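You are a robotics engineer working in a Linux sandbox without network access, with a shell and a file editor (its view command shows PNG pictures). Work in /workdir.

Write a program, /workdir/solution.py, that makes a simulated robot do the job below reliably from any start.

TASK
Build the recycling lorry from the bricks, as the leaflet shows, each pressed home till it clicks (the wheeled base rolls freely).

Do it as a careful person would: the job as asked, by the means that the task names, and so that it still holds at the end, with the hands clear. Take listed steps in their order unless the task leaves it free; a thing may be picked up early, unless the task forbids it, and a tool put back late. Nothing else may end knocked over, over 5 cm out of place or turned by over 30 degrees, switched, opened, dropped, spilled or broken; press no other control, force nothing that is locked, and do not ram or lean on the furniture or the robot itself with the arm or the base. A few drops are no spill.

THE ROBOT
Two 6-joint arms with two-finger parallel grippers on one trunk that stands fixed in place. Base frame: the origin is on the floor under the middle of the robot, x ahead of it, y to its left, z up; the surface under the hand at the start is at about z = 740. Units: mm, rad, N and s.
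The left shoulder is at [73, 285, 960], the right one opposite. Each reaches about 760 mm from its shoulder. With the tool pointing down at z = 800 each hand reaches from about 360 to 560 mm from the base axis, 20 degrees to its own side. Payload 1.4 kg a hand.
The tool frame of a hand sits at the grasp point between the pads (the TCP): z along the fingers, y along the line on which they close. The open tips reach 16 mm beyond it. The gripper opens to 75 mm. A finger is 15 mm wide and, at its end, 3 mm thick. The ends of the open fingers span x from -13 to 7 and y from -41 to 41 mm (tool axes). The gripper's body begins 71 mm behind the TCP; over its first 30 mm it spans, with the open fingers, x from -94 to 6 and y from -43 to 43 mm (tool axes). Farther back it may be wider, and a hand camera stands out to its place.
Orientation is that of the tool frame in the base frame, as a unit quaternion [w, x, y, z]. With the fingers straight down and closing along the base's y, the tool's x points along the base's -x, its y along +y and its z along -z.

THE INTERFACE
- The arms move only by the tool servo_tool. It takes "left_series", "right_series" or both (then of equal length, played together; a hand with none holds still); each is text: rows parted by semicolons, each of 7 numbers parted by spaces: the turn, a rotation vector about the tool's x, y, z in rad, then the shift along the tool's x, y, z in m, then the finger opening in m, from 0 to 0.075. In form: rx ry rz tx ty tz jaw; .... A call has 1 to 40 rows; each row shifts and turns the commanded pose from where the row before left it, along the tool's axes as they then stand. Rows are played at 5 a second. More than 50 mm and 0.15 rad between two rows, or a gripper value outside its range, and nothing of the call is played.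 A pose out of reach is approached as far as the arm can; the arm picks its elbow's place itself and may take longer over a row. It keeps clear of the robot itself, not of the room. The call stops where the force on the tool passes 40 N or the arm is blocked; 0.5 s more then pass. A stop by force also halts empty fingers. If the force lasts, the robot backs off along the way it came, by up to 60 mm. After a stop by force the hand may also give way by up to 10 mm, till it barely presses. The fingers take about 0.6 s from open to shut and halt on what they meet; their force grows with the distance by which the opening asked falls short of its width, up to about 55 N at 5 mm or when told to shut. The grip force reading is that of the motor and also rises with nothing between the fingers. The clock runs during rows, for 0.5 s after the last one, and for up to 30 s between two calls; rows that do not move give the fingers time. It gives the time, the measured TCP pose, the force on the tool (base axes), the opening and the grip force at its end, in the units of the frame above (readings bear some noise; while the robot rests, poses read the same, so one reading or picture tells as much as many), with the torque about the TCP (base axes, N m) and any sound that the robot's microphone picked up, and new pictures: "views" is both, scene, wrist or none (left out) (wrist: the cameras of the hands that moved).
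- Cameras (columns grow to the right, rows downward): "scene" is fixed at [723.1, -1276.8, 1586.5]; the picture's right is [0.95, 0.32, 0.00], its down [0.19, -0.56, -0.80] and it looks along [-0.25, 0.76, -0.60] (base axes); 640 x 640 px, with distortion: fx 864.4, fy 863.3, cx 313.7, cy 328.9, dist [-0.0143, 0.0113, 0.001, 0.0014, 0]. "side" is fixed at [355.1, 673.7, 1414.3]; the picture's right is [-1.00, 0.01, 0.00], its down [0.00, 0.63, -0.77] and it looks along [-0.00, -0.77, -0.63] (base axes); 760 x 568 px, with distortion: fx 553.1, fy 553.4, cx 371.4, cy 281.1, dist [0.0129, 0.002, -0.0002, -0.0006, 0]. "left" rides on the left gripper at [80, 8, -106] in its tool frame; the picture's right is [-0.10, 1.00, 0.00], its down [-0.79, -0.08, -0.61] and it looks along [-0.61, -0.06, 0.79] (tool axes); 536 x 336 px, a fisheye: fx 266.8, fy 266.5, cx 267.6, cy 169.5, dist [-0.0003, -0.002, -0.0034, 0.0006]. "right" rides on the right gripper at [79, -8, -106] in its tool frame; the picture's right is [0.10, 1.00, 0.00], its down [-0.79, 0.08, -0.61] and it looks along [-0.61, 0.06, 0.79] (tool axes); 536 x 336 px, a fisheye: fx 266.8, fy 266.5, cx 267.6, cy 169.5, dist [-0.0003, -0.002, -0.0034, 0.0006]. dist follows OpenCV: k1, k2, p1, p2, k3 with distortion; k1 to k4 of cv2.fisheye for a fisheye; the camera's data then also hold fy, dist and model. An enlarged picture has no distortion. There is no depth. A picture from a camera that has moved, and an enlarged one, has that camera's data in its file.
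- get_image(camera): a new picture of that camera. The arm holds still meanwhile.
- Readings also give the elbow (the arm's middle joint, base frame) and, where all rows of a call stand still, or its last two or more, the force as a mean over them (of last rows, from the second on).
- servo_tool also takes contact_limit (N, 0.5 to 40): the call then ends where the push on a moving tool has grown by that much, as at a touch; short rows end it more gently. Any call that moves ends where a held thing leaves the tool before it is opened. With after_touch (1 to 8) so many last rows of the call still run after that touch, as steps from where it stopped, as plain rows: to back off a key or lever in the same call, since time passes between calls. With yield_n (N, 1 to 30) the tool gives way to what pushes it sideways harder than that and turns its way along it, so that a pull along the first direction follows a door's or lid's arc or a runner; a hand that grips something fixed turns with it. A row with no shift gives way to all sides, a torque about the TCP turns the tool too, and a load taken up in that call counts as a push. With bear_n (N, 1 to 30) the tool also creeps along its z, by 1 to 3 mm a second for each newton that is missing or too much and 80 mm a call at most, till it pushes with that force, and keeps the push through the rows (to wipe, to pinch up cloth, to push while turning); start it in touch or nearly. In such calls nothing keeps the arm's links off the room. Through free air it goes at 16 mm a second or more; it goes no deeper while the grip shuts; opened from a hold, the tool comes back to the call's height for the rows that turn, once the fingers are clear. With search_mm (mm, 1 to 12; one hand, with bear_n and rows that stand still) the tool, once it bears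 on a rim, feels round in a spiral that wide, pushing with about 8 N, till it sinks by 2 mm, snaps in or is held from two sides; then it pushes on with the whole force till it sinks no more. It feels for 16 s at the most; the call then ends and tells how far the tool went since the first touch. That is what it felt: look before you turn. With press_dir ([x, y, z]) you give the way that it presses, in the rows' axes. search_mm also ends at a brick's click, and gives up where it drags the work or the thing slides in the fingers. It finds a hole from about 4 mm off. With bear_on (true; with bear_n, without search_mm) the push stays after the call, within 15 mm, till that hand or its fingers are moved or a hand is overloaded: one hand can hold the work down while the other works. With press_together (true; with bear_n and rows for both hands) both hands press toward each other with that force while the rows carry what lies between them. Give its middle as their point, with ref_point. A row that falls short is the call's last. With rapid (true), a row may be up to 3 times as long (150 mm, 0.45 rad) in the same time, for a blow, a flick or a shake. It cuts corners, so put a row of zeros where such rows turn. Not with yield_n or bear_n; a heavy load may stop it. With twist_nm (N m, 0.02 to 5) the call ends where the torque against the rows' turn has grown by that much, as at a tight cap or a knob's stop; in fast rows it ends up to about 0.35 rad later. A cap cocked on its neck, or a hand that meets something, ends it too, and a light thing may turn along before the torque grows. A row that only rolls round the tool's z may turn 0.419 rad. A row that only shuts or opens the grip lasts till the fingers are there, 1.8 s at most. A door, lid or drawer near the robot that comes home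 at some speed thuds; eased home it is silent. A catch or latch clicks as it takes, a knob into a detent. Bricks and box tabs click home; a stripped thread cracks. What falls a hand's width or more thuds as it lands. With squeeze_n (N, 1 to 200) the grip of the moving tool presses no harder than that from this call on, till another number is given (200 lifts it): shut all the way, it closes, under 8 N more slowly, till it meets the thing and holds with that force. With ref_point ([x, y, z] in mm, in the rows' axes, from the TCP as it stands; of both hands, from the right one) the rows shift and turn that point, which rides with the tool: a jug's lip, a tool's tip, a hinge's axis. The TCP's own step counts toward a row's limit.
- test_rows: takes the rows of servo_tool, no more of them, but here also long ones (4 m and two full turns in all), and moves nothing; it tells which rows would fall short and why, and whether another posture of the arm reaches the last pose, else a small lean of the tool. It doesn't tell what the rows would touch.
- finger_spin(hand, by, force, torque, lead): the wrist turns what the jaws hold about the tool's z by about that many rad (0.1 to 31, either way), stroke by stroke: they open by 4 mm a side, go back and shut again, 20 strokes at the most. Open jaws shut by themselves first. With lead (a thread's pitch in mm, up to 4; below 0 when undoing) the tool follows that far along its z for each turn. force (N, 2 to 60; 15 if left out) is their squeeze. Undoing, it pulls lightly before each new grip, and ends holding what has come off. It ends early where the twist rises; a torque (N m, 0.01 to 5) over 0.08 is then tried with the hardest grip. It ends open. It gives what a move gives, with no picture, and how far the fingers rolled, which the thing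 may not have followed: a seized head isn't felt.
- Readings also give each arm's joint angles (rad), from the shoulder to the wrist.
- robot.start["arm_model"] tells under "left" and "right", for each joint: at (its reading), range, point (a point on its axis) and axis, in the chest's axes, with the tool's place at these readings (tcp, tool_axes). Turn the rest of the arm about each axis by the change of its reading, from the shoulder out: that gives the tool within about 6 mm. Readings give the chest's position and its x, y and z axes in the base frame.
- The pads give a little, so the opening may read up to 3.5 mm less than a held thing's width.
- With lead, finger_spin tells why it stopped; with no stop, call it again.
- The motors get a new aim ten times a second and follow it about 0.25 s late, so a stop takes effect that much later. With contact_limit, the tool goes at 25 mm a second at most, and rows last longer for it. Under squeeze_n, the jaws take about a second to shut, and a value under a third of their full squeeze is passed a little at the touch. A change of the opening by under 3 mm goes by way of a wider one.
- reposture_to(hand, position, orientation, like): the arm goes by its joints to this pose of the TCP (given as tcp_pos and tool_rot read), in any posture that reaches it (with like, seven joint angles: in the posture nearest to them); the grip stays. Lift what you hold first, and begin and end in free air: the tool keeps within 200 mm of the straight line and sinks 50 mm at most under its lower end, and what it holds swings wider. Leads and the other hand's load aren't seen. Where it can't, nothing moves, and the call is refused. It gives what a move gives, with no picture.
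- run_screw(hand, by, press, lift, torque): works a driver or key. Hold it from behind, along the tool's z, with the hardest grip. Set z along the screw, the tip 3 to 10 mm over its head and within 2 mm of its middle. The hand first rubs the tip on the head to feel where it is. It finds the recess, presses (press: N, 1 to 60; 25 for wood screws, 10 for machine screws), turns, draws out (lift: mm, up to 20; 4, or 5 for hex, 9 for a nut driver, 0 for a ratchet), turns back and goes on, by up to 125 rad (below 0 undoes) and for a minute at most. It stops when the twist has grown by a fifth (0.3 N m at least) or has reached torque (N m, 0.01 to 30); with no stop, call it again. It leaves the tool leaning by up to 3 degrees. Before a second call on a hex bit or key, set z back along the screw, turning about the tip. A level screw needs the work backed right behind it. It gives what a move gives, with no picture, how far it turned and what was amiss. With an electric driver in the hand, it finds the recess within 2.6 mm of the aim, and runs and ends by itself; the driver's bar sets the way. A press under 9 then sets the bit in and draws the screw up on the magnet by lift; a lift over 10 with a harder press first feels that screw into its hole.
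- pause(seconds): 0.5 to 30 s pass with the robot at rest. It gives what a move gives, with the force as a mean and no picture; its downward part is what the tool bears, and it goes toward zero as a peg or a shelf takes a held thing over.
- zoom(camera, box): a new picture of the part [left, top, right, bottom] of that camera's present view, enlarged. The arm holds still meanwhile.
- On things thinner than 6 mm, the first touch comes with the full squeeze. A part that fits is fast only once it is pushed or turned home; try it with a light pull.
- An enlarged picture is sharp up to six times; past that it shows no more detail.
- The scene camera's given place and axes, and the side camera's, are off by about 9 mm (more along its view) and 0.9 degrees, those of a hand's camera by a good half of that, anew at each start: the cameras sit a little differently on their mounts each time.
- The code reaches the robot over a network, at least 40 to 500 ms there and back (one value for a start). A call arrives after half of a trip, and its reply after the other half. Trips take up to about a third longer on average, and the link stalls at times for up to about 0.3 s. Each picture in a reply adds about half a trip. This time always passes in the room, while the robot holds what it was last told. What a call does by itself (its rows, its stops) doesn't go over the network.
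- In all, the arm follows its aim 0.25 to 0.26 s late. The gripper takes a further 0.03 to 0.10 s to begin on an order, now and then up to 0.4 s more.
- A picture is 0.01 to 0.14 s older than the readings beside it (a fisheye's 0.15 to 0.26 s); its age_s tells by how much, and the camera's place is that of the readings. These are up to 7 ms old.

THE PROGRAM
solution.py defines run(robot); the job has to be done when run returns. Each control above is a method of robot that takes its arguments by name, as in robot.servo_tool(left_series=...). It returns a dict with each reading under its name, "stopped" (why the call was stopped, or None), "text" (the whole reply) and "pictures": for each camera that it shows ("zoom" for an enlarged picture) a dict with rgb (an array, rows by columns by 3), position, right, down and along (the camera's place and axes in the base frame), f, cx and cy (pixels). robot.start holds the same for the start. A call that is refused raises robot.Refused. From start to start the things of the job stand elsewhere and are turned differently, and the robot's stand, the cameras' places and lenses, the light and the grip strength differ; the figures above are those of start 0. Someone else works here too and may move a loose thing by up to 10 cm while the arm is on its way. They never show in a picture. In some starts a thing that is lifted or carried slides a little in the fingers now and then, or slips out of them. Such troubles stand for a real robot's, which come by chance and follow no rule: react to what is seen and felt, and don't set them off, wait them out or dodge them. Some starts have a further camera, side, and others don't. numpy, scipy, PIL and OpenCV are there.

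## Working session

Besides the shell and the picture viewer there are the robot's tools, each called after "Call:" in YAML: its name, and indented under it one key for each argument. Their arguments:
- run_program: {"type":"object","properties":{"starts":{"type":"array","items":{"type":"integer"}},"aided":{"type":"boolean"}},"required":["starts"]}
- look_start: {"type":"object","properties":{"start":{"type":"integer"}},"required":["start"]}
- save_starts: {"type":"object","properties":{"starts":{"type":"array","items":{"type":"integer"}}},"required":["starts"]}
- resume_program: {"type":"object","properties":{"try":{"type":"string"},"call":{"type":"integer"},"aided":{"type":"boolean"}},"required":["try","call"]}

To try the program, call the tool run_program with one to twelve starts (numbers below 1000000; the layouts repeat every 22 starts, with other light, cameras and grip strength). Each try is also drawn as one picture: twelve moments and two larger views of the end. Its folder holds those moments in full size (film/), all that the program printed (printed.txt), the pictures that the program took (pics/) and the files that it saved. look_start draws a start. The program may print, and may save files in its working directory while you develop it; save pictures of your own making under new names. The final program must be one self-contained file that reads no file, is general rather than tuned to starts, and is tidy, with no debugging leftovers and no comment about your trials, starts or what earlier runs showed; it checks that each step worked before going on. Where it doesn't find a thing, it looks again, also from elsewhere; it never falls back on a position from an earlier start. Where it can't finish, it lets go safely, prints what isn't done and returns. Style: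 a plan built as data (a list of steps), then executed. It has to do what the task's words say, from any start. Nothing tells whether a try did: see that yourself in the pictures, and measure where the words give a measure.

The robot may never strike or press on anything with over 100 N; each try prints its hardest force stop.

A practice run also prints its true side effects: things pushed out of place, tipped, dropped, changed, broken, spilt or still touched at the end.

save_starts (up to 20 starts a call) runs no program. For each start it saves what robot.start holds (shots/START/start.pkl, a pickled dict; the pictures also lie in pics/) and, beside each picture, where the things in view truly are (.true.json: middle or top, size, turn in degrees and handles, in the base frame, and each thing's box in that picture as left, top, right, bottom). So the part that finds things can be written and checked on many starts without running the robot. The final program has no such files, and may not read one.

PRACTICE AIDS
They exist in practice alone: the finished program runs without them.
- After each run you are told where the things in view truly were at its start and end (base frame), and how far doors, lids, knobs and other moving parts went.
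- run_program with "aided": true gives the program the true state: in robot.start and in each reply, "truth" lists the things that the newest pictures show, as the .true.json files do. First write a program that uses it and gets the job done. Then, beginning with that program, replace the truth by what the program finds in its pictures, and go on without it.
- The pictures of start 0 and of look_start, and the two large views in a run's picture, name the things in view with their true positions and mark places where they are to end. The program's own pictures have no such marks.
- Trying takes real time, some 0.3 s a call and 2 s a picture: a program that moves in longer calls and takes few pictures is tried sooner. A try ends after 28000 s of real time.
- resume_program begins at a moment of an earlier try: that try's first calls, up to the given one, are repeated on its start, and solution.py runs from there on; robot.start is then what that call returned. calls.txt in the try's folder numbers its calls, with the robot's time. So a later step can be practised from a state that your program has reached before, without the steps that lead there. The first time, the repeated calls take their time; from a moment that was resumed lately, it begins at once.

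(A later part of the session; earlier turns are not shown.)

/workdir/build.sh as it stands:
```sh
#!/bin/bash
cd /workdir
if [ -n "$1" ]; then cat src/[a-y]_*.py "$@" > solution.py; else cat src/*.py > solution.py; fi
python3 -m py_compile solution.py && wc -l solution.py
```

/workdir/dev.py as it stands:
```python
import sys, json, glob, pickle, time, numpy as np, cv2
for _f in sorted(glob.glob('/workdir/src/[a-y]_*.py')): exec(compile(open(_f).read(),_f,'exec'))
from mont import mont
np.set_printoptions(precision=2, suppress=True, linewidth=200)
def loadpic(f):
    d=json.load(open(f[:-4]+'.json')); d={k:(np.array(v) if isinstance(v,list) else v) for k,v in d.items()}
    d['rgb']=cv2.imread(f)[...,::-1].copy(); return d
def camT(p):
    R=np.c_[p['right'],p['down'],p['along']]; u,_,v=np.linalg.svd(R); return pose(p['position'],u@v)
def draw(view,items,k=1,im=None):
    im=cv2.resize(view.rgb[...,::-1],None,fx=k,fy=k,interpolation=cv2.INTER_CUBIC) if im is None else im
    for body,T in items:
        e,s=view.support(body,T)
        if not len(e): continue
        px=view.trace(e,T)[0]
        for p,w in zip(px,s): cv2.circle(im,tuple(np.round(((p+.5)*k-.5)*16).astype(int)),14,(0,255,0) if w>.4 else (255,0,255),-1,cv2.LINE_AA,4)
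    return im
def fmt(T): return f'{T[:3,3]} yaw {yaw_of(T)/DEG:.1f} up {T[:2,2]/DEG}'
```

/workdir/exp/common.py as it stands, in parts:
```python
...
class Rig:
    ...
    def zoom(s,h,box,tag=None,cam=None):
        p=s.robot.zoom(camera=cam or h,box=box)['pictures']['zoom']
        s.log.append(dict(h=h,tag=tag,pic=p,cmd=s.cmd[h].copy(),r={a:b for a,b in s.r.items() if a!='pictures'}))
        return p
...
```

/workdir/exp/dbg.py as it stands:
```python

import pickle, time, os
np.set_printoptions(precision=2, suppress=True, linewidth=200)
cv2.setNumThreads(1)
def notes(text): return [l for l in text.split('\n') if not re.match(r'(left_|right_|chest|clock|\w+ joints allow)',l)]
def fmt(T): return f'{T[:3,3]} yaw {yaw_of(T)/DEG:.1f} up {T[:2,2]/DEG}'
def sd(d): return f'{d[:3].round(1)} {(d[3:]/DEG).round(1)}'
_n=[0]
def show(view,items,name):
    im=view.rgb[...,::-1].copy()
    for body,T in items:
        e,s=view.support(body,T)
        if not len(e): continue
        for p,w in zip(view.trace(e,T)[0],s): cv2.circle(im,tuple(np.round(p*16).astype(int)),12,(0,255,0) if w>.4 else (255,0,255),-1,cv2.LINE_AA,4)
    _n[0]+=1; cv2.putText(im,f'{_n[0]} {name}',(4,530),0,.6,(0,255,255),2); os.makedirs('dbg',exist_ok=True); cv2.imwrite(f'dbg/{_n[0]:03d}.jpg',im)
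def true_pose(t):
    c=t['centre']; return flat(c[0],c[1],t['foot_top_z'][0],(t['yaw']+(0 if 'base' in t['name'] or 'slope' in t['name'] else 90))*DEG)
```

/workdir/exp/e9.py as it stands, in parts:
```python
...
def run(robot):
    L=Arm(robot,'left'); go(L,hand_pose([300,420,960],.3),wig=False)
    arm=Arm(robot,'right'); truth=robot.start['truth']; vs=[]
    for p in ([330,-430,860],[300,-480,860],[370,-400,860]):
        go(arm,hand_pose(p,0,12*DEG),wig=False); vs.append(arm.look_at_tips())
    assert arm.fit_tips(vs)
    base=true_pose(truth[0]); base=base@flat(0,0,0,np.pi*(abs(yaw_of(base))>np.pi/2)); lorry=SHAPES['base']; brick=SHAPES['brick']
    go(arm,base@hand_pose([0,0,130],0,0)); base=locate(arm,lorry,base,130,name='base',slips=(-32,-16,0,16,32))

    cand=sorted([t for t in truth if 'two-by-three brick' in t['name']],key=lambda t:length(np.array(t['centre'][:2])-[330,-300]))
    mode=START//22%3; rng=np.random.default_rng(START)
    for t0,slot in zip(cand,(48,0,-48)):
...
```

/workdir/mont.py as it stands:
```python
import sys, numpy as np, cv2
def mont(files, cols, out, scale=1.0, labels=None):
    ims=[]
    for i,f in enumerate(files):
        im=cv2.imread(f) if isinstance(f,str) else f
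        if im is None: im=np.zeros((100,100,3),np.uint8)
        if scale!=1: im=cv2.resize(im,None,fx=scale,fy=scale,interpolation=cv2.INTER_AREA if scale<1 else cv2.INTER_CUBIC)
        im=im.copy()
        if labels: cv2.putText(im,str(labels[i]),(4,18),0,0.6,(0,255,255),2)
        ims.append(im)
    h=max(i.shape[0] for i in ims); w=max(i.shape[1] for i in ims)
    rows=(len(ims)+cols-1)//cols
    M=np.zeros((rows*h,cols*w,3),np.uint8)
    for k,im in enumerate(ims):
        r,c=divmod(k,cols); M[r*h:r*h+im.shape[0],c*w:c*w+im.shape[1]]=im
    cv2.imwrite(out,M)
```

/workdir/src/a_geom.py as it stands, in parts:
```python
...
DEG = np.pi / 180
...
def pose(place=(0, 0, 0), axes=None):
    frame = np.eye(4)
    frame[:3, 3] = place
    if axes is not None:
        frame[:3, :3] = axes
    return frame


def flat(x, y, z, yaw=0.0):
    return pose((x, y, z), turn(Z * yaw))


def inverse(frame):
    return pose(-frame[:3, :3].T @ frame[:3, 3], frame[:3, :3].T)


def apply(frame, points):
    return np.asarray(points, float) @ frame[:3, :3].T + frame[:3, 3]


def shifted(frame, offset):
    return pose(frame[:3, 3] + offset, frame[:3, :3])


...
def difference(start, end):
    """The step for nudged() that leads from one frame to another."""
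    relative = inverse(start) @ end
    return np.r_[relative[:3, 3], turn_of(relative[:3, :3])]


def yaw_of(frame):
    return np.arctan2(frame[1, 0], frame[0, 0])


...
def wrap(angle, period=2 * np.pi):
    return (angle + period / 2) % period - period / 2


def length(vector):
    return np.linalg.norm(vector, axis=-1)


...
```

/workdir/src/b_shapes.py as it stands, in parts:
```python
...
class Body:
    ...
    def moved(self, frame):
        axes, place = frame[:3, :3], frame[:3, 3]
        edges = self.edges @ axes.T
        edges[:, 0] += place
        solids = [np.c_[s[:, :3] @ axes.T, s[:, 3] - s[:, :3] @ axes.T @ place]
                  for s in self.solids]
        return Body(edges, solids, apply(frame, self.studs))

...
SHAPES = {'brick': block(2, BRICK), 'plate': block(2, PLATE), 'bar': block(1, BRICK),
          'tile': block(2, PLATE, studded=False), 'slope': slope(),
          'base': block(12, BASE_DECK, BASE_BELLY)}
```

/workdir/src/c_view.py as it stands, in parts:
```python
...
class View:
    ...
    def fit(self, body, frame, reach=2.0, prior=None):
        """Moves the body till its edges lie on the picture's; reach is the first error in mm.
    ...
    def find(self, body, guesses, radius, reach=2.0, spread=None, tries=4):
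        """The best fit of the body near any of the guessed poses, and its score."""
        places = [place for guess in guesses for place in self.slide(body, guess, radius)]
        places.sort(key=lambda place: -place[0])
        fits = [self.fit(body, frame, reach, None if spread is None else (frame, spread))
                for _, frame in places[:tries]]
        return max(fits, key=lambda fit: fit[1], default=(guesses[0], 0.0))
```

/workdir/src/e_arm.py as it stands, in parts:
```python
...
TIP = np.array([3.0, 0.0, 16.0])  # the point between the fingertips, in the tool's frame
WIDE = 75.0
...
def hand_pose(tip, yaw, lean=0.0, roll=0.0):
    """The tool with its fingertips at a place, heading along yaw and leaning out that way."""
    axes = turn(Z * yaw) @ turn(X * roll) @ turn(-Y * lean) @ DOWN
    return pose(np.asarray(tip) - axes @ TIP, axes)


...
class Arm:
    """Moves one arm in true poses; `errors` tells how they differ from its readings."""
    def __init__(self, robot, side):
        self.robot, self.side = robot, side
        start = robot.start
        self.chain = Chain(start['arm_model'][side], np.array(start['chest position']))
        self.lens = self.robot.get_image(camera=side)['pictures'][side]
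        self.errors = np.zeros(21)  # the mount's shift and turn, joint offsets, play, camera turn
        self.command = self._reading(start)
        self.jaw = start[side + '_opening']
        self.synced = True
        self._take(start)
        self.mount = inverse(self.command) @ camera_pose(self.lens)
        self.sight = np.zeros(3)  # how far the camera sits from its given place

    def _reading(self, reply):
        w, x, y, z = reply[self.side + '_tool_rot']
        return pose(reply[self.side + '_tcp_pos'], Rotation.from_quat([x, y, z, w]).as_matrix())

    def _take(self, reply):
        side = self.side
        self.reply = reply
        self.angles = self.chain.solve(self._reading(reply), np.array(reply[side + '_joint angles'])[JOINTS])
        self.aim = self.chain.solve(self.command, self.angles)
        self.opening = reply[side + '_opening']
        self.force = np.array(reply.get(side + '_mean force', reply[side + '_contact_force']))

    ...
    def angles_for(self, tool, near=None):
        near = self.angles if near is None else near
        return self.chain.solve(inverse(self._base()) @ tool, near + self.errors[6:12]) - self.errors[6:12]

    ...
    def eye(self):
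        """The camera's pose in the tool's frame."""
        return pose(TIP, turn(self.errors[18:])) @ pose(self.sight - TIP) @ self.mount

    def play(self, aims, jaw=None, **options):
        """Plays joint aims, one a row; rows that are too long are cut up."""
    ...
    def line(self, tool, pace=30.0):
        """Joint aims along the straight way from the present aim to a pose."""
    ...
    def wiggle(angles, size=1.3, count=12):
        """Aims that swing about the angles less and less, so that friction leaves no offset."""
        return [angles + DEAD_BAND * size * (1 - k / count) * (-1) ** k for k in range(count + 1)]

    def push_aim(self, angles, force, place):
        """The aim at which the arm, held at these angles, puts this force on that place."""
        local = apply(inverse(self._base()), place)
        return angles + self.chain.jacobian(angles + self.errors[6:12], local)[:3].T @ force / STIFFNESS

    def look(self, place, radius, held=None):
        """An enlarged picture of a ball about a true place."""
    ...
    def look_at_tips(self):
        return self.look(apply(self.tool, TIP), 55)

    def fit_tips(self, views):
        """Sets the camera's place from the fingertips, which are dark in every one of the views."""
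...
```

```bash
cd /workdir && cat > t7.py <<'E'
from dev import *
ims=[]
for r in ('014_start0','014_start22'):
    fs=sorted(glob.glob(f'runs/{r}/pics/*zoom.png')); ps=[loadpic(f) for f in fs]
    print([(p['f'],p['cx'],p['cy']) for p in ps])
    greys=[cv2.GaussianBlur(p['rgb'].max(2).astype(np.float32),(0,0),1) for p in ps]
    g=np.max([g/np.percentile(g,70) for g in greys],0)
    ims+=[p['rgb'][...,::-1] for p in ps]+[cv2.cvtColor(np.clip(g*160,0,255).astype(np.uint8),cv2.COLOR_GRAY2BGR)]
    ims[-1][g<.55,2]=200
mont(ims,4,'v/a.png',.6)
E
python3 t7.py
```

```text
[(649.4, 263.6, 346.5), (649.4, 263.6, 346.5), (649.4, 263.6, 346.5)]
[(649.4, 266.5, 346.4), (649.4, 266.5, 346.4), (649.4, 266.5, 346.4)]
```

View /workdir/v/a.png

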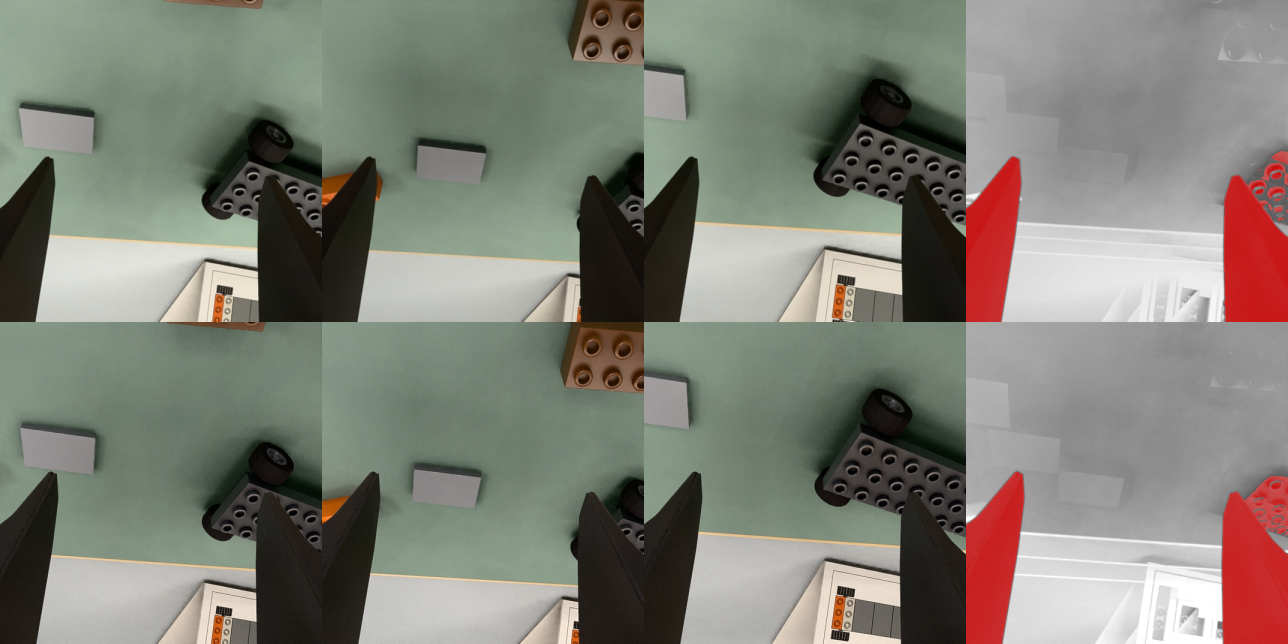

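```bash
cd /workdir && sed -i 's/for p in (\[330,-430,860\],\[300,-480,860\],\[370,-400,860\])/for p in ([330,-430,860],[300,-580,860],[400,-560,860])/' exp/head.py exp/e9.py && sed -i "s/self.jaw = start\[side + '_opening'\]/self.jaw = WIDE/" src/e_arm.py && ./build.sh exp/dbg.py exp/e9.py
```

```text
646 solution.py
```

Call:
run_program:
  starts: [0,22,44]
  aided: true

```text
start 0: the program crashed; ended at 132 s after 94 calls; force stops 0; side effects: lorry is still touched; picture: runs/015_start0/film.png
truly, at the start (base frame, mm): dark grey wheeled base middle [448.0, -276.0, 767.0], turned -108.0 degrees; blue two-by-three brick middle [333.0, 296.0, 752.0], turned 35.0 degrees; yellow two-by-three brick middle [294.0, -305.0, 761.0], turned -124.0 degrees; red two-by-three brick middle [349.0, -89.0, 761.0], turned 79.0 degrees; green two-by-three brick middle [356.0, 92.0, 761.0], turned -116.0 degrees; black two-by-three brick middle [289.0, 175.0, 761.0], turned 54.0 degrees; white two-by-three brick middle [508.0, -99.0, 761.0], turned 15.0 degrees; blue two-by-three brick middle [513.0, 25.0, 761.0], turned 54.0 degrees; yellow two-by-three brick middle [297.0, 21.0, 761.0], turned -91.0 degrees; red two-by-three brick middle [406.0, 23.0, 761.0], turned 96.0 degrees; green two-by-three brick middle [465.0, 102.0, 761.0], turned -166.0 degrees; orange two-by-three sloped brick middle [293.0, -656.0, 752.0], turned 120.0 degrees; light blue two-by-three brick middle [250.0, -151.0, 760.0], turned -80.0 degrees; grey two-by-three building tile middle [383.0, -663.0, 743.0], turned -58.0 degrees; grey two-by-three building tile middle [406.0, -485.0, 752.0], turned 87.0 degrees; grey two-by-three building tile middle [220.0, -564.0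, 748.0], turned 108.0 degrees
truly, at the end (base frame, mm): dark grey wheeled base middle [425.0, -281.0, 767.0], turned -107.0 degrees; blue two-by-three brick middle [333.0, 296.0, 752.0], turned 35.0 degrees; yellow two-by-three brick middle [437.0, -236.0, 797.0], turned -17.0 degrees; red two-by-three brick middle [349.0, -89.0, 761.0], turned 79.0 degrees; green two-by-three brick middle [356.0, 92.0, 761.0], turned -116.0 degrees; black two-by-three brick middle [289.0, 175.0, 761.0], turned 54.0 degrees; white two-by-three brick middle [508.0, -99.0, 761.0], turned 15.0 degrees; blue two-by-three brick middle [513.0, 25.0, 761.0], turned 54.0 degrees; yellow two-by-three brick middle [297.0, 21.0, 761.0], turned -91.0 degrees; red two-by-three brick middle [406.0, 23.0, 761.0], turned 96.0 degrees; green two-by-three brick middle [465.0, 102.0, 761.0], turned -166.0 degrees; orange two-by-three sloped brick middle [293.0, -656.0, 752.0], turned 120.0 degrees; light blue two-by-three brick middle [239.0, -157.0, 829.0], turned -79.0 degrees; grey two-by-three building tile middle [383.0, -663.0, 743.0], turned -58.0 degrees; grey two-by-three building tile middle [406.0, -485.0, 752.0], turned 87.0 degrees; grey two-by-three building tile middle [220.0, -564.0, 748.0], turned 108.0 degrees
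miss [-0.91  0.25  4.65] [0.  0.3 0.1] base [ 425.6 -276.5  747.3] F [0. 0. 7.]
[]
M hover 0.83 0.87 miss [-2.69  2.18  6.21] [ 0.3  0.4 -0.1] base [ 426.1 -277.4  748.9] F [-1. -1.  0.]
M touch 0.83 0.85 miss [-2.55  1.87  4.96] [ 0.4  0.3 -0.1] base [ 425.6 -277.   747.4] F [ 0. -1.  6.]
[]
M hover 0.82 0.87 miss [-3.38  0.77  7.95] [0.1 0.4 0. ] base [ 426.6 -276.4  748.6] F [ 1.  0. -1.]
M touch 0.84 0.85 miss [-3.45  1.39  4.9 ] [0.2 0.3 0. ] base [ 425.8 -275.2  747.2] F [1. 1. 7.]
[]
M hover 0.82 0.85 miss [-1.17  3.18  6.2 ] [0.4 0.6 0.1] base [ 426.6 -277.   748.8] F [-2.  0. -1.]
M touch 0.83 0.87 miss [-1.15  2.83  4.84] [0.5 0.3 0. ] base [ 426.  -276.8  747.3] F [0. 0. 7.]
[]
M hover 0.83 0.87 miss [-1.91  0.68  7.38] [ 0.4  0.4 -0.1] base [ 426.7 -276.7  748.6] F [ 2. -1. -1.]
M touch 0.83 0.86 miss [-2.07  1.35  4.85] [ 0.2  0.2 -0.3] base [ 426.1 -275.6  747.3] F [4. 0. 8.]
[]
M hover 0.83 0.85 miss [-1.91  0.95  6.44] [ 0.5 -0.3 -0.1] base [ 426.4 -276.   748.7] F [-0. -1. -0.]
M touch 0.83 0.85 miss [-1.56  0.88  4.7 ] [ 0.  -0.4 -0.1] base [ 425.7 -275.1  747.3] F [ 1. -0.  8.]
[]
[]
M open 0.85 0.84 miss [-1.63  1.08  4.47] [-0.3 -0.9  0.2] base [ 426.3 -275.   748.6] F [-1. -0. -1.]
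  go [3.5 0.8 7.3] [-0.7  0.6  0.3] F [-0.6 -0.2 -2.1] 59.8 []
locate after 0.6 [ 428.06 -276.78  751.96] yaw 72.0 up [-2.06 -0.11]
===== light blue two-by-three brick 0
  go [-1.4  0.1  2.1] [-0.5 -0.1 -0.2] F [ 2.1  0.2 -0.5] 74.9 []
  go [ 1.1 -1.3 -0.6] [0.1 0.1 0.1] F [-0.2 -0.5 -1.6] 74.9 []
locate far 0.88 [ 251.89 -137.7   750.44] yaw 9.4 up [-3.66 -2.1 ]
  go [ 0.2 -0.7 -0. ] [-0.   0.3  0. ] F [ 0.  -0.2 -0.2] 74.9 []
locate near 0.87 [ 251.1  -137.64  750.73] yaw 9.2 up [-3.76 -2.21]
  go [ -7.1   1.6 -13.1] [-0.3 -0.5  0.1] F [ 0.2 -0.3  2.2] 74.9 ["right hand out of reach, approached as far as the arm can: row 1 (row 1: the arm would meet the robot's body; short by 11.0 mm and 0.0 rad)"]
  go [ 8.5 -5.5  3.9] [ 0.4  1.1 -0.4] F [ 0.6 -0.8 -2.5] 46.1 []
held 0.28415774318038406 [ 2.3 -1.  -4.3] [-3.2 -3.3 -1.9]
Traceback (most recent call last):
  File "solution.py", line 612, in run
    print('held',s,sd(difference(inverse(grip),held))); assert s>.4
                                                               ^^^^
AssertionError

start 22: the program crashed; ended at 159 s after 94 calls; force stops 0; side effects: lorry is still touched; picture: runs/015_start22/film.png
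truly, at the start (base frame, mm): dark grey wheeled base middle [448.0, -276.0, 767.0], turned -108.0 degrees; blue two-by-three brick middle [333.0, 296.0, 752.0], turned 35.0 degrees; yellow two-by-three brick middle [294.0, -305.0, 761.0], turned -124.0 degrees; red two-by-three brick middle [349.0, -89.0, 761.0], turned 79.0 degrees; green two-by-three brick middle [356.0, 92.0, 761.0], turned -116.0 degrees; black two-by-three brick middle [289.0, 175.0, 761.0], turned 54.0 degrees; white two-by-three brick middle [508.0, -99.0, 761.0], turned 15.0 degrees; blue two-by-three brick middle [513.0, 25.0, 761.0], turned 54.0 degrees; yellow two-by-three brick middle [297.0, 21.0, 761.0], turned -91.0 degrees; red two-by-three brick middle [406.0, 23.0, 761.0], turned 96.0 degrees; green two-by-three brick middle [465.0, 102.0, 761.0], turned -166.0 degrees; orange two-by-three sloped brick middle [293.0, -656.0, 752.0], turned 120.0 degrees; light blue two-by-three brick middle [250.0, -151.0, 760.0], turned -80.0 degrees; grey two-by-three building tile middle [382.0, -663.0, 743.0], turned -58.0 degrees; grey two-by-three building tile middle [406.0, -485.0, 752.0], turned 87.0 degrees; grey two-by-three building tile middle [220.0, -564.0, 748.0], turned 108.0 degrees
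truly, at the end (base frame, mm): dark grey wheeled base middle [447.0, -280.0, 767.0], turned -108.0 degrees; blue two-by-three brick middle [333.0, 296.0, 752.0], turned 35.0 degrees; yellow two-by-three brick middle [460.0, -234.0, 797.0], turned -17.0 degrees; red two-by-three brick middle [349.0, -89.0, 761.0], turned 79.0 degrees; green two-by-three brick middle [356.0, 92.0, 761.0], turned -116.0 degrees; black two-by-three brick middle [289.0, 175.0, 761.0], turned 54.0 degrees; white two-by-three brick middle [508.0, -99.0, 761.0], turned 15.0 degrees; blue two-by-three brick middle [513.0, 25.0, 761.0], turned 54.0 degrees; yellow two-by-three brick middle [297.0, 21.0, 761.0], turned -91.0 degrees; red two-by-three brick middle [406.0, 23.0, 761.0], turned 96.0 degrees; green two-by-three brick middle [465.0, 102.0, 761.0], turned -166.0 degrees; orange two-by-three sloped brick middle [293.0, -656.0, 752.0], turned 120.0 degrees; light blue two-by-three brick middle [242.0, -155.0, 828.0], turned -80.0 degrees; grey two-by-three building tile middle [382.0, -663.0, 743.0], turned -58.0 degrees; grey two-by-three building tile middle [406.0, -485.0, 752.0], turned 87.0 degrees; grey two-by-three building tile middle [220.0, -564.0, 748.0], turned 108.0 degrees
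8 0.86 miss [0.53 2.69 4.68] [0.2 0.3 0.2] base [ 448.2 -275.2  747.1] F [ 1. -0.  6.]
[]
M hover 0.78 0.85 miss [-0.07  2.61  6.15] [-0.1  0.2  0.1] base [ 448.4 -276.6  748.6] F [-0. -0. -1.]
M touch 0.78 0.85 miss [0.45 2.16 4.58] [0.1 0.1 0.2] base [ 447.8 -276.5  746.8] F [1. 0. 9.]
[]
M hover 0.79 0.85 miss [-1.46  1.42  6.6 ] [0.2 0.4 0.3] base [ 448.5 -276.1  748.5] F [ 0. -0. -0.]
M touch 0.79 0.84 miss [-1.06  0.7   4.61] [-0.2  0.   0.3] base [ 447.9 -275.   746.9] F [ 2.  0. 10.]
[]
M hover 0.78 0.85 miss [-0.66  1.62  6.15] [0.2 0.4 0.3] base [ 448.7 -275.8  748.5] F [ 1. -0.  0.]
M touch 0.78 0.85 miss [-0.46  1.53  4.68] [-0.   0.1  0.2] base [ 447.7 -275.6  746.9] F [ 3. -0.  9.]
[]
M hover 0.78 0.85 miss [-0.24  2.07  5.53] [0.2 0.6 0.2] base [ 448.2 -275.7  748.7] F [3. 1. 1.]
M touch 0.79 0.85 miss [-0.43  2.38  4.75] [-0.   0.3  0.2] base [ 448.  -275.1  746.8] F [3. 1. 7.]
[]
M hover 0.78 0.86 miss [-0.94  3.03  6.34] [0.2 0.3 0.4] base [ 448.8 -275.   748.4] F [ 1. -1. -1.]
M touch 0.78 0.85 miss [-0.32  1.92  4.59] [-0.1  0.1  0.5] base [ 448.1 -275.2  746.8] F [ 1. -0.  9.]
[]
[]
M open 0.81 0.85 miss [-0.29  1.83  4.41] [-0.1 -0.6  0.6] base [ 448.7 -275.7  748.2] F [-1. -0. -0.]
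  go [2.6 3.8 9.7] [-1.   0.6  0. ] F [ 1.7  0.  -2.7] 59.7 []
locate after 0.52 [ 450.57 -274.53  749.19] yaw 70.9 up [-2.2  -0.35]
===== light blue two-by-three brick 0
  go [-1.5  1.1  1. ] [-0.2  0.  -0.5] F [ 2.7  1.1 -0.3] 74.9 []
  go [ 2.9 -0.9  1.3] [ 0.2  0.2 -0.5] F [ 0.3 -0.1  0.8] 74.9 []
locate far 0.89 [ 252.31 -138.57  750.27] yaw 8.8 up [-3.82 -2.22]
  go [ 1.5 -0.6  1.5] [ 0.1  0.1 -0.6] F [-1.1  0.1 -0.5] 74.9 []
locate near 0.8 [ 251.09 -138.67  750.95] yaw 8.6 up [-3.89 -2.4 ]
  go [ -6.7   1.5 -14.4] [-0.1 -0.3 -0.8] F [0.3 0.5 1.2] 74.9 ["right hand out of reach, approached as far as the arm can: row 1 (row 1: the arm would meet the robot's body; short by 14.0 mm and 0.0 rad)"]
  go [ 6.3 -3.7  4.5] [ 0.6  1.  -0.5] F [ 0.  -0.4 -2.5] 46.0 []
held 0.2623358661251072 [ 1.5  1.8 -2.8] [ 4.6 -2.7  2.8]
Traceback (most recent call last):
  File "solution.py", line 612, in run
    print('held',s,sd(difference(inverse(grip),held))); assert s>.4
                                                               ^^^^
AssertionError

start 44: the program crashed; ended at 24 s after 14 calls; force stops 0; side effects: none; picture: runs/015_start44/film.png
truly, at the start (base frame, mm): dark grey wheeled base middle [448.0, -276.0, 767.0], turned -108.0 degrees; blue two-by-three brick middle [333.0, 296.0, 752.0], turned 35.0 degrees; yellow two-by-three brick middle [294.0, -305.0, 761.0], turned -124.0 degrees; red two-by-three brick middle [349.0, -89.0, 761.0], turned 79.0 degrees; green two-by-three brick middle [356.0, 92.0, 761.0], turned -116.0 degrees; black two-by-three brick middle [289.0, 175.0, 761.0], turned 54.0 degrees; white two-by-three brick middle [508.0, -99.0, 761.0], turned 15.0 degrees; blue two-by-three brick middle [513.0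, 25.0, 761.0], turned 54.0 degrees; yellow two-by-three brick middle [297.0, 21.0, 761.0], turned -91.0 degrees; red two-by-three brick middle [406.0, 23.0, 761.0], turned 96.0 degrees; green two-by-three brick middle [465.0, 102.0, 761.0], turned -166.0 degrees; orange two-by-three sloped brick middle [293.0, -656.0, 752.0], turned 120.0 degrees; light blue two-by-three brick middle [250.0, -151.0, 760.0], turned -80.0 degrees; grey two-by-three building tile middle [382.0, -663.0, 743.0], turned -58.0 degrees; grey two-by-three building tile middle [406.0, -485.0, 752.0], turned 87.0 degrees; grey two-by-three building tile middle [220.0, -564.0, 748.0], turned 108.0 degrees
truly, at the end (base frame, mm): dark grey wheeled base middle [448.0, -276.0, 767.0], turned -108.0 degrees; blue two-by-three brick middle [333.0, 296.0, 752.0], turned 35.0 degrees; yellow two-by-three brick middle [372.0, -247.0, 761.0], turned -131.0 degrees; red two-by-three brick middle [349.0, -89.0, 761.0], turned 79.0 degrees; green two-by-three brick middle [356.0, 92.0, 761.0], turned -116.0 degrees; black two-by-three brick middle [289.0, 175.0, 761.0], turned 54.0 degrees; white two-by-three brick middle [508.0, -99.0, 761.0], turned 15.0 degrees; blue two-by-three brick middle [513.0, 25.0, 761.0], turned 54.0 degrees; yellow two-by-three brick middle [297.0, 21.0, 761.0], turned -91.0 degrees; red two-by-three brick middle [406.0, 23.0, 761.0], turned 96.0 degrees; green two-by-three brick middle [465.0, 102.0, 761.0], turned -166.0 degrees; orange two-by-three sloped brick middle [293.0, -656.0, 752.0], turned 120.0 degrees; light blue two-by-three brick middle [250.0, -151.0, 760.0], turned -80.0 degrees; grey two-by-three building tile middle [382.0, -663.0, 743.0], turned -58.0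 degrees; grey two-by-three building tile middle [406.0, -485.0, 752.0], turned 87.0 degrees; grey two-by-three building tile middle [220.0, -564.0, 748.0], turned 108.0 degrees
  go [ 4.7  0.7 -0.9] [-0.3  0.2  0.8] F [-2.5 -2.1 -1.1] 75.1 ['head pan, tilt: [-0.335, 1.047]']
  go [-3.7  0.8 -5.9] [ 0.6 -0.1 -0.1] F [-0.4  0.9  0.9] 75.1 ['head pan, tilt: [-0.335, 1.047]']
  go [ 0.3 -0.2  0.1] [ 0.7 -0.2  0.2] F [-2.2  3.8 -0.7] 75.1 ['head pan, tilt: [-0.335, 1.047]']
  go [-2.3 -1.4 -1.5] [ 0.1 -1.  -0.2] F [-5.4  2.8 -0.9] 75.1 ['head pan, tilt: [-0.335, 1.047]']
tips [ 0.18  2.1  -2.6 ] [-0.    0.04  0.  ]
  go [0.1 0.6 1.2] [-0.2  0.1 -0.2] F [-0.9 -1.  -0.4] 75.1 ['head pan, tilt: [-0.335, 1.047]']
  slips [0.803, 0.807, 0.811, 0.724, 0.643]
locate base 0.81 [ 454.41 -273.92  748.23] yaw 71.3 up [-2.62 -0.2 ]
===== yellow two-by-three brick 48
  go [-0.1  3.5 -0.5] [-0.1  0.6 -0.8] F [3.  0.7 0.4] 75.1 ['head pan, tilt: [-0.335, 1.047]']
  go [ 0.9 -0.2  1.1] [ 0.  -0.1  0.1] F [-0.8 -0.2  0.6] 75.1 ['head pan, tilt: [-0.335, 1.047]']
locate far 0.02 [ 314.53 -297.72  776.76] yaw -31.4 up [-2.45  1.27]
Traceback (most recent call last):
  File "solution.py", line 607, in run
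    go(arm,shifted(W@grip,Z*110),WIDE,wig=False); go(arm,shifted(W@grip,Z*50),WIDE); W=locate(arm,brick,W,50,name='far')
                                                                                       ~~~~~~^^^^^^^^^^^^^^^^^^^^^^^^^^^
  File "solution.py", line 588, in locate
    print('locate',name,round(s,2),fmt(v.camera@T)); assert s>0.4; return v.camera@T
                                                            ^^^^^
AssertionError
```

```bash
cd /workdir && for s in 0 22; do grep "M touch" runs/015_start$s/printed.txt | cut -c18-80; echo; done; cat runs/015_start44/pics/000_scene.json; ls runs/015_start44/pics | head
```

```text
 miss [-0.12 -0.09  3.59] [ 0.3 -0.   0. ] base [ 449.1 -272.8 
 miss [-0.13 -0.13  3.3 ] [-0.2 -0.2 -0.2] base [ 447.  -273.3 
 miss [-0.17 -0.2   3.52] [ 0.9 -0.2 -0.4] base [ 441.4 -272.6 
 miss [-0.07 -0.05  3.28] [ 0.1 -0.9 -0.1] base [ 438.3 -276.1 
 miss [-0.09 -0.09  3.28] [ 1.3 -0.8 -0.2] base [ 432.  -276.5 
 miss [-0.14 -0.13  3.47] [ 1.   0.1 -0.2] base [ 428.1 -277.6 
 miss [-0.11 -0.15  3.57] [ 0.6 -1.6 -0.4] base [ 426.9 -277.2 
 miss [-3.66 -0.16  4.76] [ 0.1 -0.3 -0.4] base [ 425.8 -275.4 
 miss [-0.91  0.25  4.65] [0.  0.3 0.1] base [ 425.6 -276.5  74
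 miss [-2.55  1.87  4.96] [ 0.4  0.3 -0.1] base [ 425.6 -277.  
 miss [-3.45  1.39  4.9 ] [0.2 0.3 0. ] base [ 425.8 -275.2  74
 miss [-1.15  2.83  4.84] [0.5 0.3 0. ] base [ 426.  -276.8  74
 miss [-2.07  1.35  4.85] [ 0.2  0.2 -0.3] base [ 426.1 -275.6 
 miss [-1.56  0.88  4.7 ] [ 0.  -0.4 -0.1] base [ 425.7 -275.1 

 miss [-1.59  1.16  4.6 ] [-0.1 -0.1 -0.3] base [ 448.8 -271.2 
miss [-1.43  0.82  4.61] [-0.2  0.  -0. ] base [ 449.1 -270.9  
 miss [-1.43  1.99  4.7 ] [ 0.1  0.1 -0. ] base [ 449.3 -271.3 
 miss [0.57 1.54 4.46] [-0.1 -0.   0.3] base [ 448.8 -272.4  74
 miss [0.07 0.76 4.46] [-0.3 -0.1  0.1] base [ 448.7 -271.6  74
 miss [0.62 0.99 4.55] [-0.1  0.1  0.3] base [ 448.9 -272.8  74
 miss [0.58 0.57 4.49] [-0.2 -0.1  0.3] base [ 448.4 -271.6  74
miss [0.78 1.36 4.43] [-0.3  0.   0.3] base [ 448.5 -273.6  746
 miss [0.53 2.69 4.68] [0.2 0.3 0.2] base [ 448.2 -275.2  747.1
 miss [0.45 2.16 4.58] [0.1 0.1 0.2] base [ 447.8 -276.5  746.8
 miss [-1.06  0.7   4.61] [-0.2  0.   0.3] base [ 447.9 -275.  
 miss [-0.46  1.53  4.68] [-0.   0.1  0.2] base [ 447.7 -275.6 
 miss [-0.43  2.38  4.75] [-0.   0.3  0.2] base [ 448.  -275.1 
 miss [-0.32  1.92  4.59] [-0.1  0.1  0.5] base [ 448.1 -275.2 

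{"position": [23.0, -24.0, 1478.5], "right": [-0.3285, -0.9445, 0.0], "down": [-0.8177, 0.2844, -0.5005], "along": [0.4727, -0.1644, -0.8657], "f": 260.1, "cx": 313.7, "cy": 328.9, "fy": 259.8, "dist": [-0.0143, 0.0113, 0.001, 0.0014, 0], "model": "radial", "age_s": 0.029}000_left.json
000_left.png
000_right.json
000_right.png
000_scene.json
000_scene.png
000_side.json
000_side.png
001_left.json
001_left.png
```

```bash
cd /workdir
grep -m2 -A1 "M hover" runs/015_start0/printed.txt | cut -c1-100
cat > t9.py <<'E'
from dev import *
for s in range(22):
    t=json.load(open(f'shots/{s}/pics/000_scene.true.json')) if 0 else None
    f=sorted(glob.glob(f'shots/{s}/**/*.true.json',recursive=True)); seen={}
    for g in f:
        d=json.load(open(g)); d=d if isinstance(d,list) else d.get('things',d)
        for t in d: seen[(t['name'],tuple(t['centre']))]=t
    b=[t for t in seen.values() if 'base' in t['name']][0]
    ok=[t for t in seen.values() if 'two-by-three brick' in t['name'] and t['centre'][0]>280 and np.hypot(t['centre'][0]-60,t['centre'][1]+300)<440 and t.get('tilt',0)<5]
    print(s,b['centre'][:2],b['yaw'],len(ok),end=' | ')
E
python3 t9.py
```

```text
M hover 0.84 0.85 miss [-0.14 -1.15 10.4 ] [-0.2 -0.1  0.1] base [ 450.1 -271.4  748.8] F [ 1.  1. -
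M touch 0.83 0.86 miss [-0.12 -0.09  3.59] [ 0.3 -0.   0. ] base [ 449.1 -272.8  747.1] F [2. 1. 7.]
--
M hover 0.84 0.83 miss [-0.16 -0.14  3.96] [ 0.3  1.4 -0.2] base [ 448.3 -272.   749.5] F [-0. -1. -
M touch 0.82 0.85 miss [-0.13 -0.13  3.3 ] [-0.2 -0.2 -0.2] base [ 447.  -273.3  747.3] F [0. 2. 6.]
0 [448.0, -276.0] -108.0 3 | 1 [389.0, -266.0] -100.0 0 | 2 [524.0, -271.0] -110.0 3 | 3 [545.0, -173.0] 1.0 2 | 4 [441.0, -200.0] 94.0 3 | 5 [500.0, -259.0] 101.0 2 | 6 [559.0, -264.0] 95.0 3 | 7 [563.0, -118.0] -165.0 1 | 8 [535.0, -172.0] -89.0 0 | 9 [585.0, -222.0] -89.0 3 | 10 [535.0, -222.0] -89.0 3 | 11 [501.0, -162.0] 94.0 1 | 12 [485.0, -172.0] -89.0 2 | 13 [535.0, -122.0] -89.0 0 | 14 [435.0, -122.0] -89.0 1 | 15 [589.0, -122.0] -91.0 4 | 16 [530.0, -207.0] 87.0 4 | 17 [492.0, -295.0] -105.0 1 | 18 [585.0, -240.0] -110.0 2 | 19 [480.0, -194.0] 95.0 2 | 20 [503.0, -127.0] 73.0 2 | 21 [487.0, -296.0] -106.0 3 | 
```

```bash
cd /workdir && cat >> exp/dbg.py <<'E'
import builtins, traceback, sys
START=int(os.getcwd().split('start')[-1]) if 'start' in os.getcwd() else 0
_log=open('log.txt','a',buffering=1) if 'start' in os.getcwd() else sys.stdout
def print(*a,**k): builtins.print(*a,file=_log,**k)
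def notes(text): return [l for l in text.split('\n') if l and not re.match(r'(left_|right_|chest|clock|head pan|\w+ joints allow)',l)]
def guarded(f):
    def run(robot):
        try: f(robot)
        except Exception as e: print(traceback.format_exc()); builtins.print('EXC',repr(e)[:100])
    return run
E
cat > exp/head.py <<'E'
def locate(arm,body,W,radius,search=25,name='',slips=(0,)):
    v=arm.look(apply(W,[0,0,20]),radius)
    T,s=v.find(body,[inverse(v.camera)@W@flat(0,0,dz,a*DEG) for a in (-4,0,4) for dz in (-6,0,6)],search)
    if len(slips)>1:
        f=[v.fit(body,T@pose(X*d),1.0) for d in slips]; T,s=max(f,key=lambda k:k[1])
    show(v,[(body,T)],name)
    print('locate',name,round(s,2),fmt(v.camera@T)); assert s>0.4; return v.camera@T
def go(arm,T,jaw=None,wig=True,**k):
    aims=arm.line(T); t=arm.play(aims+(arm.wiggle(aims[-1]) if wig else []),jaw,**k)
    if notes(t): print('  go',notes(t))
    return t
def resync(arm,robot,lift=25):
    goal=shifted(arm.command,Z*lift); w=Rotation.from_matrix(goal[:3,:3]).as_quat()
    r=robot.reposture_to(hand=arm.side,position=list(goal[:3,3]),orientation=[w[3],*w[:3]]); arm.command=goal; arm._take(r); arm.synced=True
def setup(robot):
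    L=Arm(robot,'left'); go(L,hand_pose([300,420,960],.3),wig=False)
    arm=Arm(robot,'right'); vs=[]
    for p in ([330,-430,880],[300,-580,880],[400,-560,880],[350,-250,880]):
        go(arm,hand_pose(p,0,12*DEG),wig=False); vs.append(arm.look_at_tips())
    assert arm.fit_tips(vs)
    base=true_pose([t for t in robot.start['truth'] if 'base' in t['name']][0]); base=base@flat(0,0,0,np.pi*(abs(yaw_of(base))>np.pi/2))
    go(arm,base@hand_pose([0,0,130],0,0)); base=locate(arm,SHAPES['base'],base,130,name='base',slips=(-32,-16,0,16,32))
    return L,arm,base
def fetch(robot,arm,t0,body,grip):
    for attempt in range(2):
        W=true_pose(t0); W=W@flat(0,0,0,np.pi*(abs(wrap(yaw_of(W)-np.arctan2(W[1,3]+300,W[0,3]-60)))>np.pi/2))
        go(arm,shifted(W@grip,Z*110),WIDE,wig=False); go(arm,shifted(W@grip,Z*50),WIDE)
        try: W=locate(arm,body,W,50,name='far'); break
        except AssertionError:
            t0=min([t for t in robot.get_image(camera='right')['truth'] if t['name']==t0['name']],key=lambda t:length(np.array(t['centre'])-t0['centre']))
    go(arm,shifted(W@grip,Z*22)); W=locate(arm,body,W,40,6,'near')
    go(arm,W@grip); arm.play([arm.aim],0); assert 43<arm.opening<49
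    go(arm,shifted(W@grip,Z*110),wig=False)
    v=arm.look(apply(arm.tool,TIP),50); T,s=v.find(body,[inverse(arm.eye)@inverse(grip)],8); show(v,[(body,T)],'held'); held=arm.eye@T
    print('held',round(s,2),sd(difference(inverse(grip),held))); assert s>.4
    return held
E
cat > exp/e10.py <<'E'
@guarded
def run(robot):
    L,arm,base=setup(robot); lorry=SHAPES['base']; brick=SHAPES['brick']
    cand=[t for t in robot.start['truth'] if 'two-by-three brick' in t['name'] and t['centre'][0]>280 and np.hypot(t['centre'][0]-60,t['centre'][1]+300)<440 and t.get('tilt',0)<5]
    mode=START//22%2; rng=np.random.default_rng(START); grip=hand_pose([0,0,5],0,12*DEG)
    for t0,slot in zip(cand,(64,24-8,-32)):
        print('=====',t0['name'],slot); held=fetch(robot,arm,t0,brick,grip); seat=pose([slot,0,32])
        go(arm,base@seat@pose(Z*60)@inverse(held),wig=False); go(arm,base@seat@pose(Z*35)@inverse(held),wig=False)
        def measure(name,search=3,keep=True):
            nonlocal held,base
            v=arm.look(apply(base@seat,[-8,0,10]),55); T,s=v.find(brick,[inverse(arm.eye)@held],2,1.0,tries=1); held=arm.eye@T
            v.screens.append((brick.moved(T),1.0)); B,s2=v.find(lorry,[inverse(v.camera)@base@pose(Z*z) for z in (0,-4,4)],search,tries=2)
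            v.screens.pop(); show(v,[(brick,T),(lorry,B)],name); d=difference(B@seat,T); print('M',name,d[:3].round(2),(d[3:]/DEG).round(1),'base',apply(inverse(base),(v.camera@B)[:3,3]).round(1),'F',(arm.force@base[:3,:3]).round(0),round(s,2),round(s2,2))
            if keep: base=v.camera@B
            assert s>.4 and s2>.4; return d
        measure('high',7); go(arm,base@seat@pose(Z*14)@inverse(held)); measure('h14',5); t=''; bias=np.zeros(3)
        for k in range(12):
            go(arm,base@seat@pose(Z*9-bias)@inverse(held)); measure('hover',6)
            q=arm.angles_for(base@seat@pose(Z*4-bias)@inverse(held)); P=(base@seat)[:3,3]; ey=base[:3,1]
            arm.play([q,q,arm.push_aim(q,-Z*3,P)]+[arm.push_aim(q,-Z*4,P)]); d=measure('touch',5,False); bias[:2]+=0.4*d[:2]
            if d[2]>4.1 and mode==0:
                for f in (-4,-7,4,7):
                    arm.play([arm.push_aim(q,-Z*4+ey*f*w*np.sign(d[1]),P) for w in (.3,.6,.8,1)]); e=measure(f'sweep{f}',5,False)
                    if e[2]<4.1: break
                d=e
            elif d[2]>4.1:
                down=-arm.command[2,:3]
                r=robot.servo_tool(right_series='0 0 0 0 0 0 0;0 0 0 0 0 0 0',bear_n=25,search_mm=3,press_dir=[float(c) for c in down]); t=r['text']; print(notes(t))
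                arm.command=arm._reading(r); arm._take(r); d=measure('searched',7,False)
                if d[2]>4.1: resync(arm,robot)
            if d[2]<4.1:
                q=arm.angles
                for F in (6,10,14,18,22,26,30,35):
                    if 'click' in t: break
                    t=arm.play([arm.push_aim(q,-Z*F,P)]*3); print(notes(t)); measure(f'F{F}',5,False)
                break
        if mode==0: arm.play([q]*2)
        t=arm.play([arm.aim],60); print(notes(t))
        if mode: resync(arm,robot,60)
        else: go(arm,shifted(arm.tool,Z*70),wig=False)
        lorry=lorry+brick.moved(seat); base=locate(arm,lorry,base,80,7,'after')
E
./build.sh exp/dbg.py exp/head.py exp/e10.py
```

```text
663 solution.py
```

Call:
run_program:
  starts: [4,26,21]
  aided: true

```text
start 4: the program ran to its end; ended at 95 s after 71 calls; force stops 0; side effects: lorry is still touched; picture: runs/016_start4/film.png
truly, at the start (base frame, mm): dark grey wheeled base middle [441.0, -200.0, 767.0], turned 94.0 degrees; blue two-by-three brick middle [249.0, -247.0, 760.0], turned -162.0 degrees; yellow two-by-three brick middle [428.0, -378.0, 761.0], turned 50.0 degrees; red two-by-three brick middle [288.0, -157.0, 761.0], turned 117.0 degrees; green two-by-three brick middle [498.0, 223.0, 761.0], turned -126.0 degrees; black two-by-three brick middle [493.0, 303.0, 752.0], turned -178.0 degrees; white two-by-three brick middle [284.0, 292.0, 752.0], turned 126.0 degrees; blue two-by-three brick middle [474.0, 23.0, 761.0], turned 118.0 degrees; yellow two-by-three brick middle [332.0, 121.0, 761.0], turned 32.0 degrees; red two-by-three brick middle [220.0, 86.0, 756.0], turned -90.0 degrees; green two-by-three brick middle [518.0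, -41.0, 761.0], turned -173.0 degrees; orange two-by-three sloped brick middle [216.0, -64.0, 756.0], turned 77.0 degrees; light blue two-by-three brick middle [305.0, -1.0, 761.0], turned -161.0 degrees; grey two-by-three building tile middle [254.0, -465.0, 752.0], turned 44.0 degrees; grey two-by-three building tile middle [216.0, -574.0, 743.0], turned 39.0 degrees; grey two-by-three building tile middle [295.0, -591.0, 743.0], turned 28.0 degrees
truly, at the end (base frame, mm): dark grey wheeled base middle [458.0, -195.0, 767.0], turned 98.0 degrees; blue two-by-three brick middle [249.0, -247.0, 760.0], turned -162.0 degrees; yellow two-by-three brick middle [467.0, -258.0, 793.0], turned 8.0 degrees; red two-by-three brick middle [493.0, -208.0, 806.0], turned 3.0 degrees; green two-by-three brick middle [498.0, 223.0, 761.0], turned -125.0 degrees; black two-by-three brick middle [493.0, 303.0, 752.0], turned -178.0 degrees; white two-by-three brick middle [284.0, 292.0, 752.0], turned 126.0 degrees; blue two-by-three brick middle [474.0, 23.0, 761.0], turned 118.0 degrees; yellow two-by-three brick middle [332.0, 121.0, 761.0], turned 32.0 degrees; red two-by-three brick middle [220.0, 86.0, 756.0], turned -90.0 degrees; green two-by-three brick middle [518.0, -41.0, 761.0], turned -173.0 degrees; orange two-by-three sloped brick middle [216.0, -64.0, 756.0], turned 77.0 degrees; light blue two-by-three brick middle [305.0, -1.0, 761.0], turned -161.0 degrees; grey two-by-three building tile middle [254.0, -465.0, 752.0], turned 44.0 degrees; grey two-by-three building tile middle [216.0, -574.0, 743.0], turned 39.0 degrees; grey two-by-three building tile middle [295.0, -591.0, 743.0], turned 28.0 degrees
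EXC AssertionError()

start 26: the program ran to its end; ended at 402 s after 143 calls; force stops 0; side effects: lorry is still touched; picture: runs/016_start26/film.png
truly, at the start (base frame, mm): dark grey wheeled base middle [441.0, -200.0, 767.0], turned 94.0 degrees; blue two-by-three brick middle [249.0, -247.0, 760.0], turned -162.0 degrees; yellow two-by-three brick middle [428.0, -378.0, 761.0], turned 50.0 degrees; red two-by-three brick middle [288.0, -157.0, 761.0], turned 117.0 degrees; green two-by-three brick middle [498.0, 223.0, 761.0], turned -125.0 degrees; black two-by-three brick middle [493.0, 303.0, 752.0], turned -178.0 degrees; white two-by-three brick middle [284.0, 292.0, 752.0], turned 126.0 degrees; blue two-by-three brick middle [474.0, 23.0, 761.0], turned 118.0 degrees; yellow two-by-three brick middle [332.0, 121.0, 761.0], turned 32.0 degrees; red two-by-three brick middle [220.0, 86.0, 756.0], turned -90.0 degrees; green two-by-three brick middle [518.0, -41.0, 761.0], turned -173.0 degrees; orange two-by-three sloped brick middle [216.0, -63.0, 756.0], turned 77.0 degrees; light blue two-by-three brick middle [305.0, -1.0, 761.0], turned -161.0 degrees; grey two-by-three building tile middle [254.0, -465.0, 752.0], turned 44.0 degrees; grey two-by-three building tile middle [216.0, -574.0, 743.0], turned 39.0 degrees; grey two-by-three building tile middle [295.0, -590.0, 743.0], turned 28.0 degrees
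truly, at the end (base frame, mm): dark grey wheeled base middle [440.0, -192.0, 767.0], turned 94.0 degrees; blue two-by-three brick middle [250.0, -247.0, 760.0], turned -162.0 degrees; yellow two-by-three brick middle [445.0, -256.0, 793.0], turned 4.0 degrees; red two-by-three brick middle [442.0, -213.0, 802.0], turned 4.0 degrees; green two-by-three brick middle [498.0, 223.0, 761.0], turned -125.0 degrees; black two-by-three brick middle [493.0, 303.0, 752.0], turned -178.0 degrees; white two-by-three brick middle [284.0, 292.0, 752.0], turned 126.0 degrees; blue two-by-three brick middle [475.0, 23.0, 761.0], turned 118.0 degrees; yellow two-by-three brick middle [332.0, 121.0, 761.0], turned 32.0 degrees; red two-by-three brick middle [220.0, 86.0, 756.0], turned -90.0 degrees; green two-by-three brick middle [519.0, -41.0, 761.0], turned -173.0 degrees; orange two-by-three sloped brick middle [216.0, -64.0, 756.0], turned 77.0 degrees; light blue two-by-three brick middle [306.0, -1.0, 761.0], turned -161.0 degrees; grey two-by-three building tile middle [255.0, -465.0, 752.0], turned 44.0 degrees; grey two-by-three building tile middle [216.0, -574.0, 743.0], turned 39.0 degrees; grey two-by-three building tile middle [295.0, -590.0, 743.0], turned 28.0 degrees
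EXC AssertionError()

start 21: the program ran to its end; ended at 13 s after 11 calls; force stops 0; side effects: none; picture: runs/016_start21/film.png
truly, at the start (base frame, mm): dark grey wheeled base middle [487.0, -296.0, 767.0], turned -106.0 degrees; blue two-by-three brick middle [457.0, 79.0, 761.0], turned 21.0 degrees; yellow two-by-three brick middle [407.0, -528.0, 761.0], turned -109.0 degrees; red two-by-three brick middle [258.0, -505.0, 760.0], turned 46.0 degrees; green two-by-three brick middle [370.0, 184.0, 761.0], turned -94.0 degrees; black two-by-three brick middle [420.0, -137.0, 761.0], turned -165.0 degrees; white two-by-three brick middle [522.0, 3.0, 761.0], turned 29.0 degrees; blue two-by-three brick middle [298.0, -173.0, 761.0], turned -15.0 degrees; yellow two-by-three brick middle [317.0, 299.0, 752.0], turned 133.0 degrees; red two-by-three brick middle [201.0, -211.0, 752.0], turned -89.0 degrees; green two-by-three brick middle [491.0, 171.0, 761.0], turned -161.0 degrees; orange two-by-three sloped brick middle [236.0, -359.0, 760.0], turned -160.0 degrees; light blue two-by-three brick middle [224.0, 121.0, 758.0], turned -164.0 degrees; grey two-by-three building tile middle [276.0, -588.0, 752.0], turned 153.0 degrees; grey two-by-three building tile middle [340.0, -601.0, 751.0], turned -92.0 degrees; grey two-by-three building tile middle [485.0, -475.0, 752.0], turned -74.0 degrees
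truly, at the end (base frame, mm): dark grey wheeled base middle [487.0, -296.0, 767.0], turned -106.0 degrees; blue two-by-three brick middle [457.0, 79.0, 761.0], turned 21.0 degrees; yellow two-by-three brick middle [407.0, -528.0, 761.0], turned -109.0 degrees; red two-by-three brick middle [258.0, -505.0, 760.0], turned 46.0 degrees; green two-by-three brick middle [370.0, 184.0, 761.0], turned -94.0 degrees; black two-by-three brick middle [420.0, -137.0, 761.0], turned -165.0 degrees; white two-by-three brick middle [522.0, 3.0, 761.0], turned 29.0 degrees; blue two-by-three brick middle [298.0, -173.0, 761.0], turned -15.0 degrees; yellow two-by-three brick middle [317.0, 299.0, 752.0], turned 133.0 degrees; red two-by-three brick middle [201.0, -211.0, 752.0], turned -89.0 degrees; green two-by-three brick middle [491.0, 171.0, 761.0], turned -161.0 degrees; orange two-by-three sloped brick middle [236.0, -359.0, 760.0], turned -160.0 degrees; light blue two-by-three brick middle [224.0, 121.0, 758.0], turned -164.0 degrees; grey two-by-three building tile middle [276.0, -588.0, 752.0], turned 153.0 degrees; grey two-by-three building tile middle [340.0, -601.0, 751.0], turned -92.0 degrees; grey two-by-three building tile middle [485.0, -475.0, 752.0], turned -74.0 degrees
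EXC AssertionError()
```

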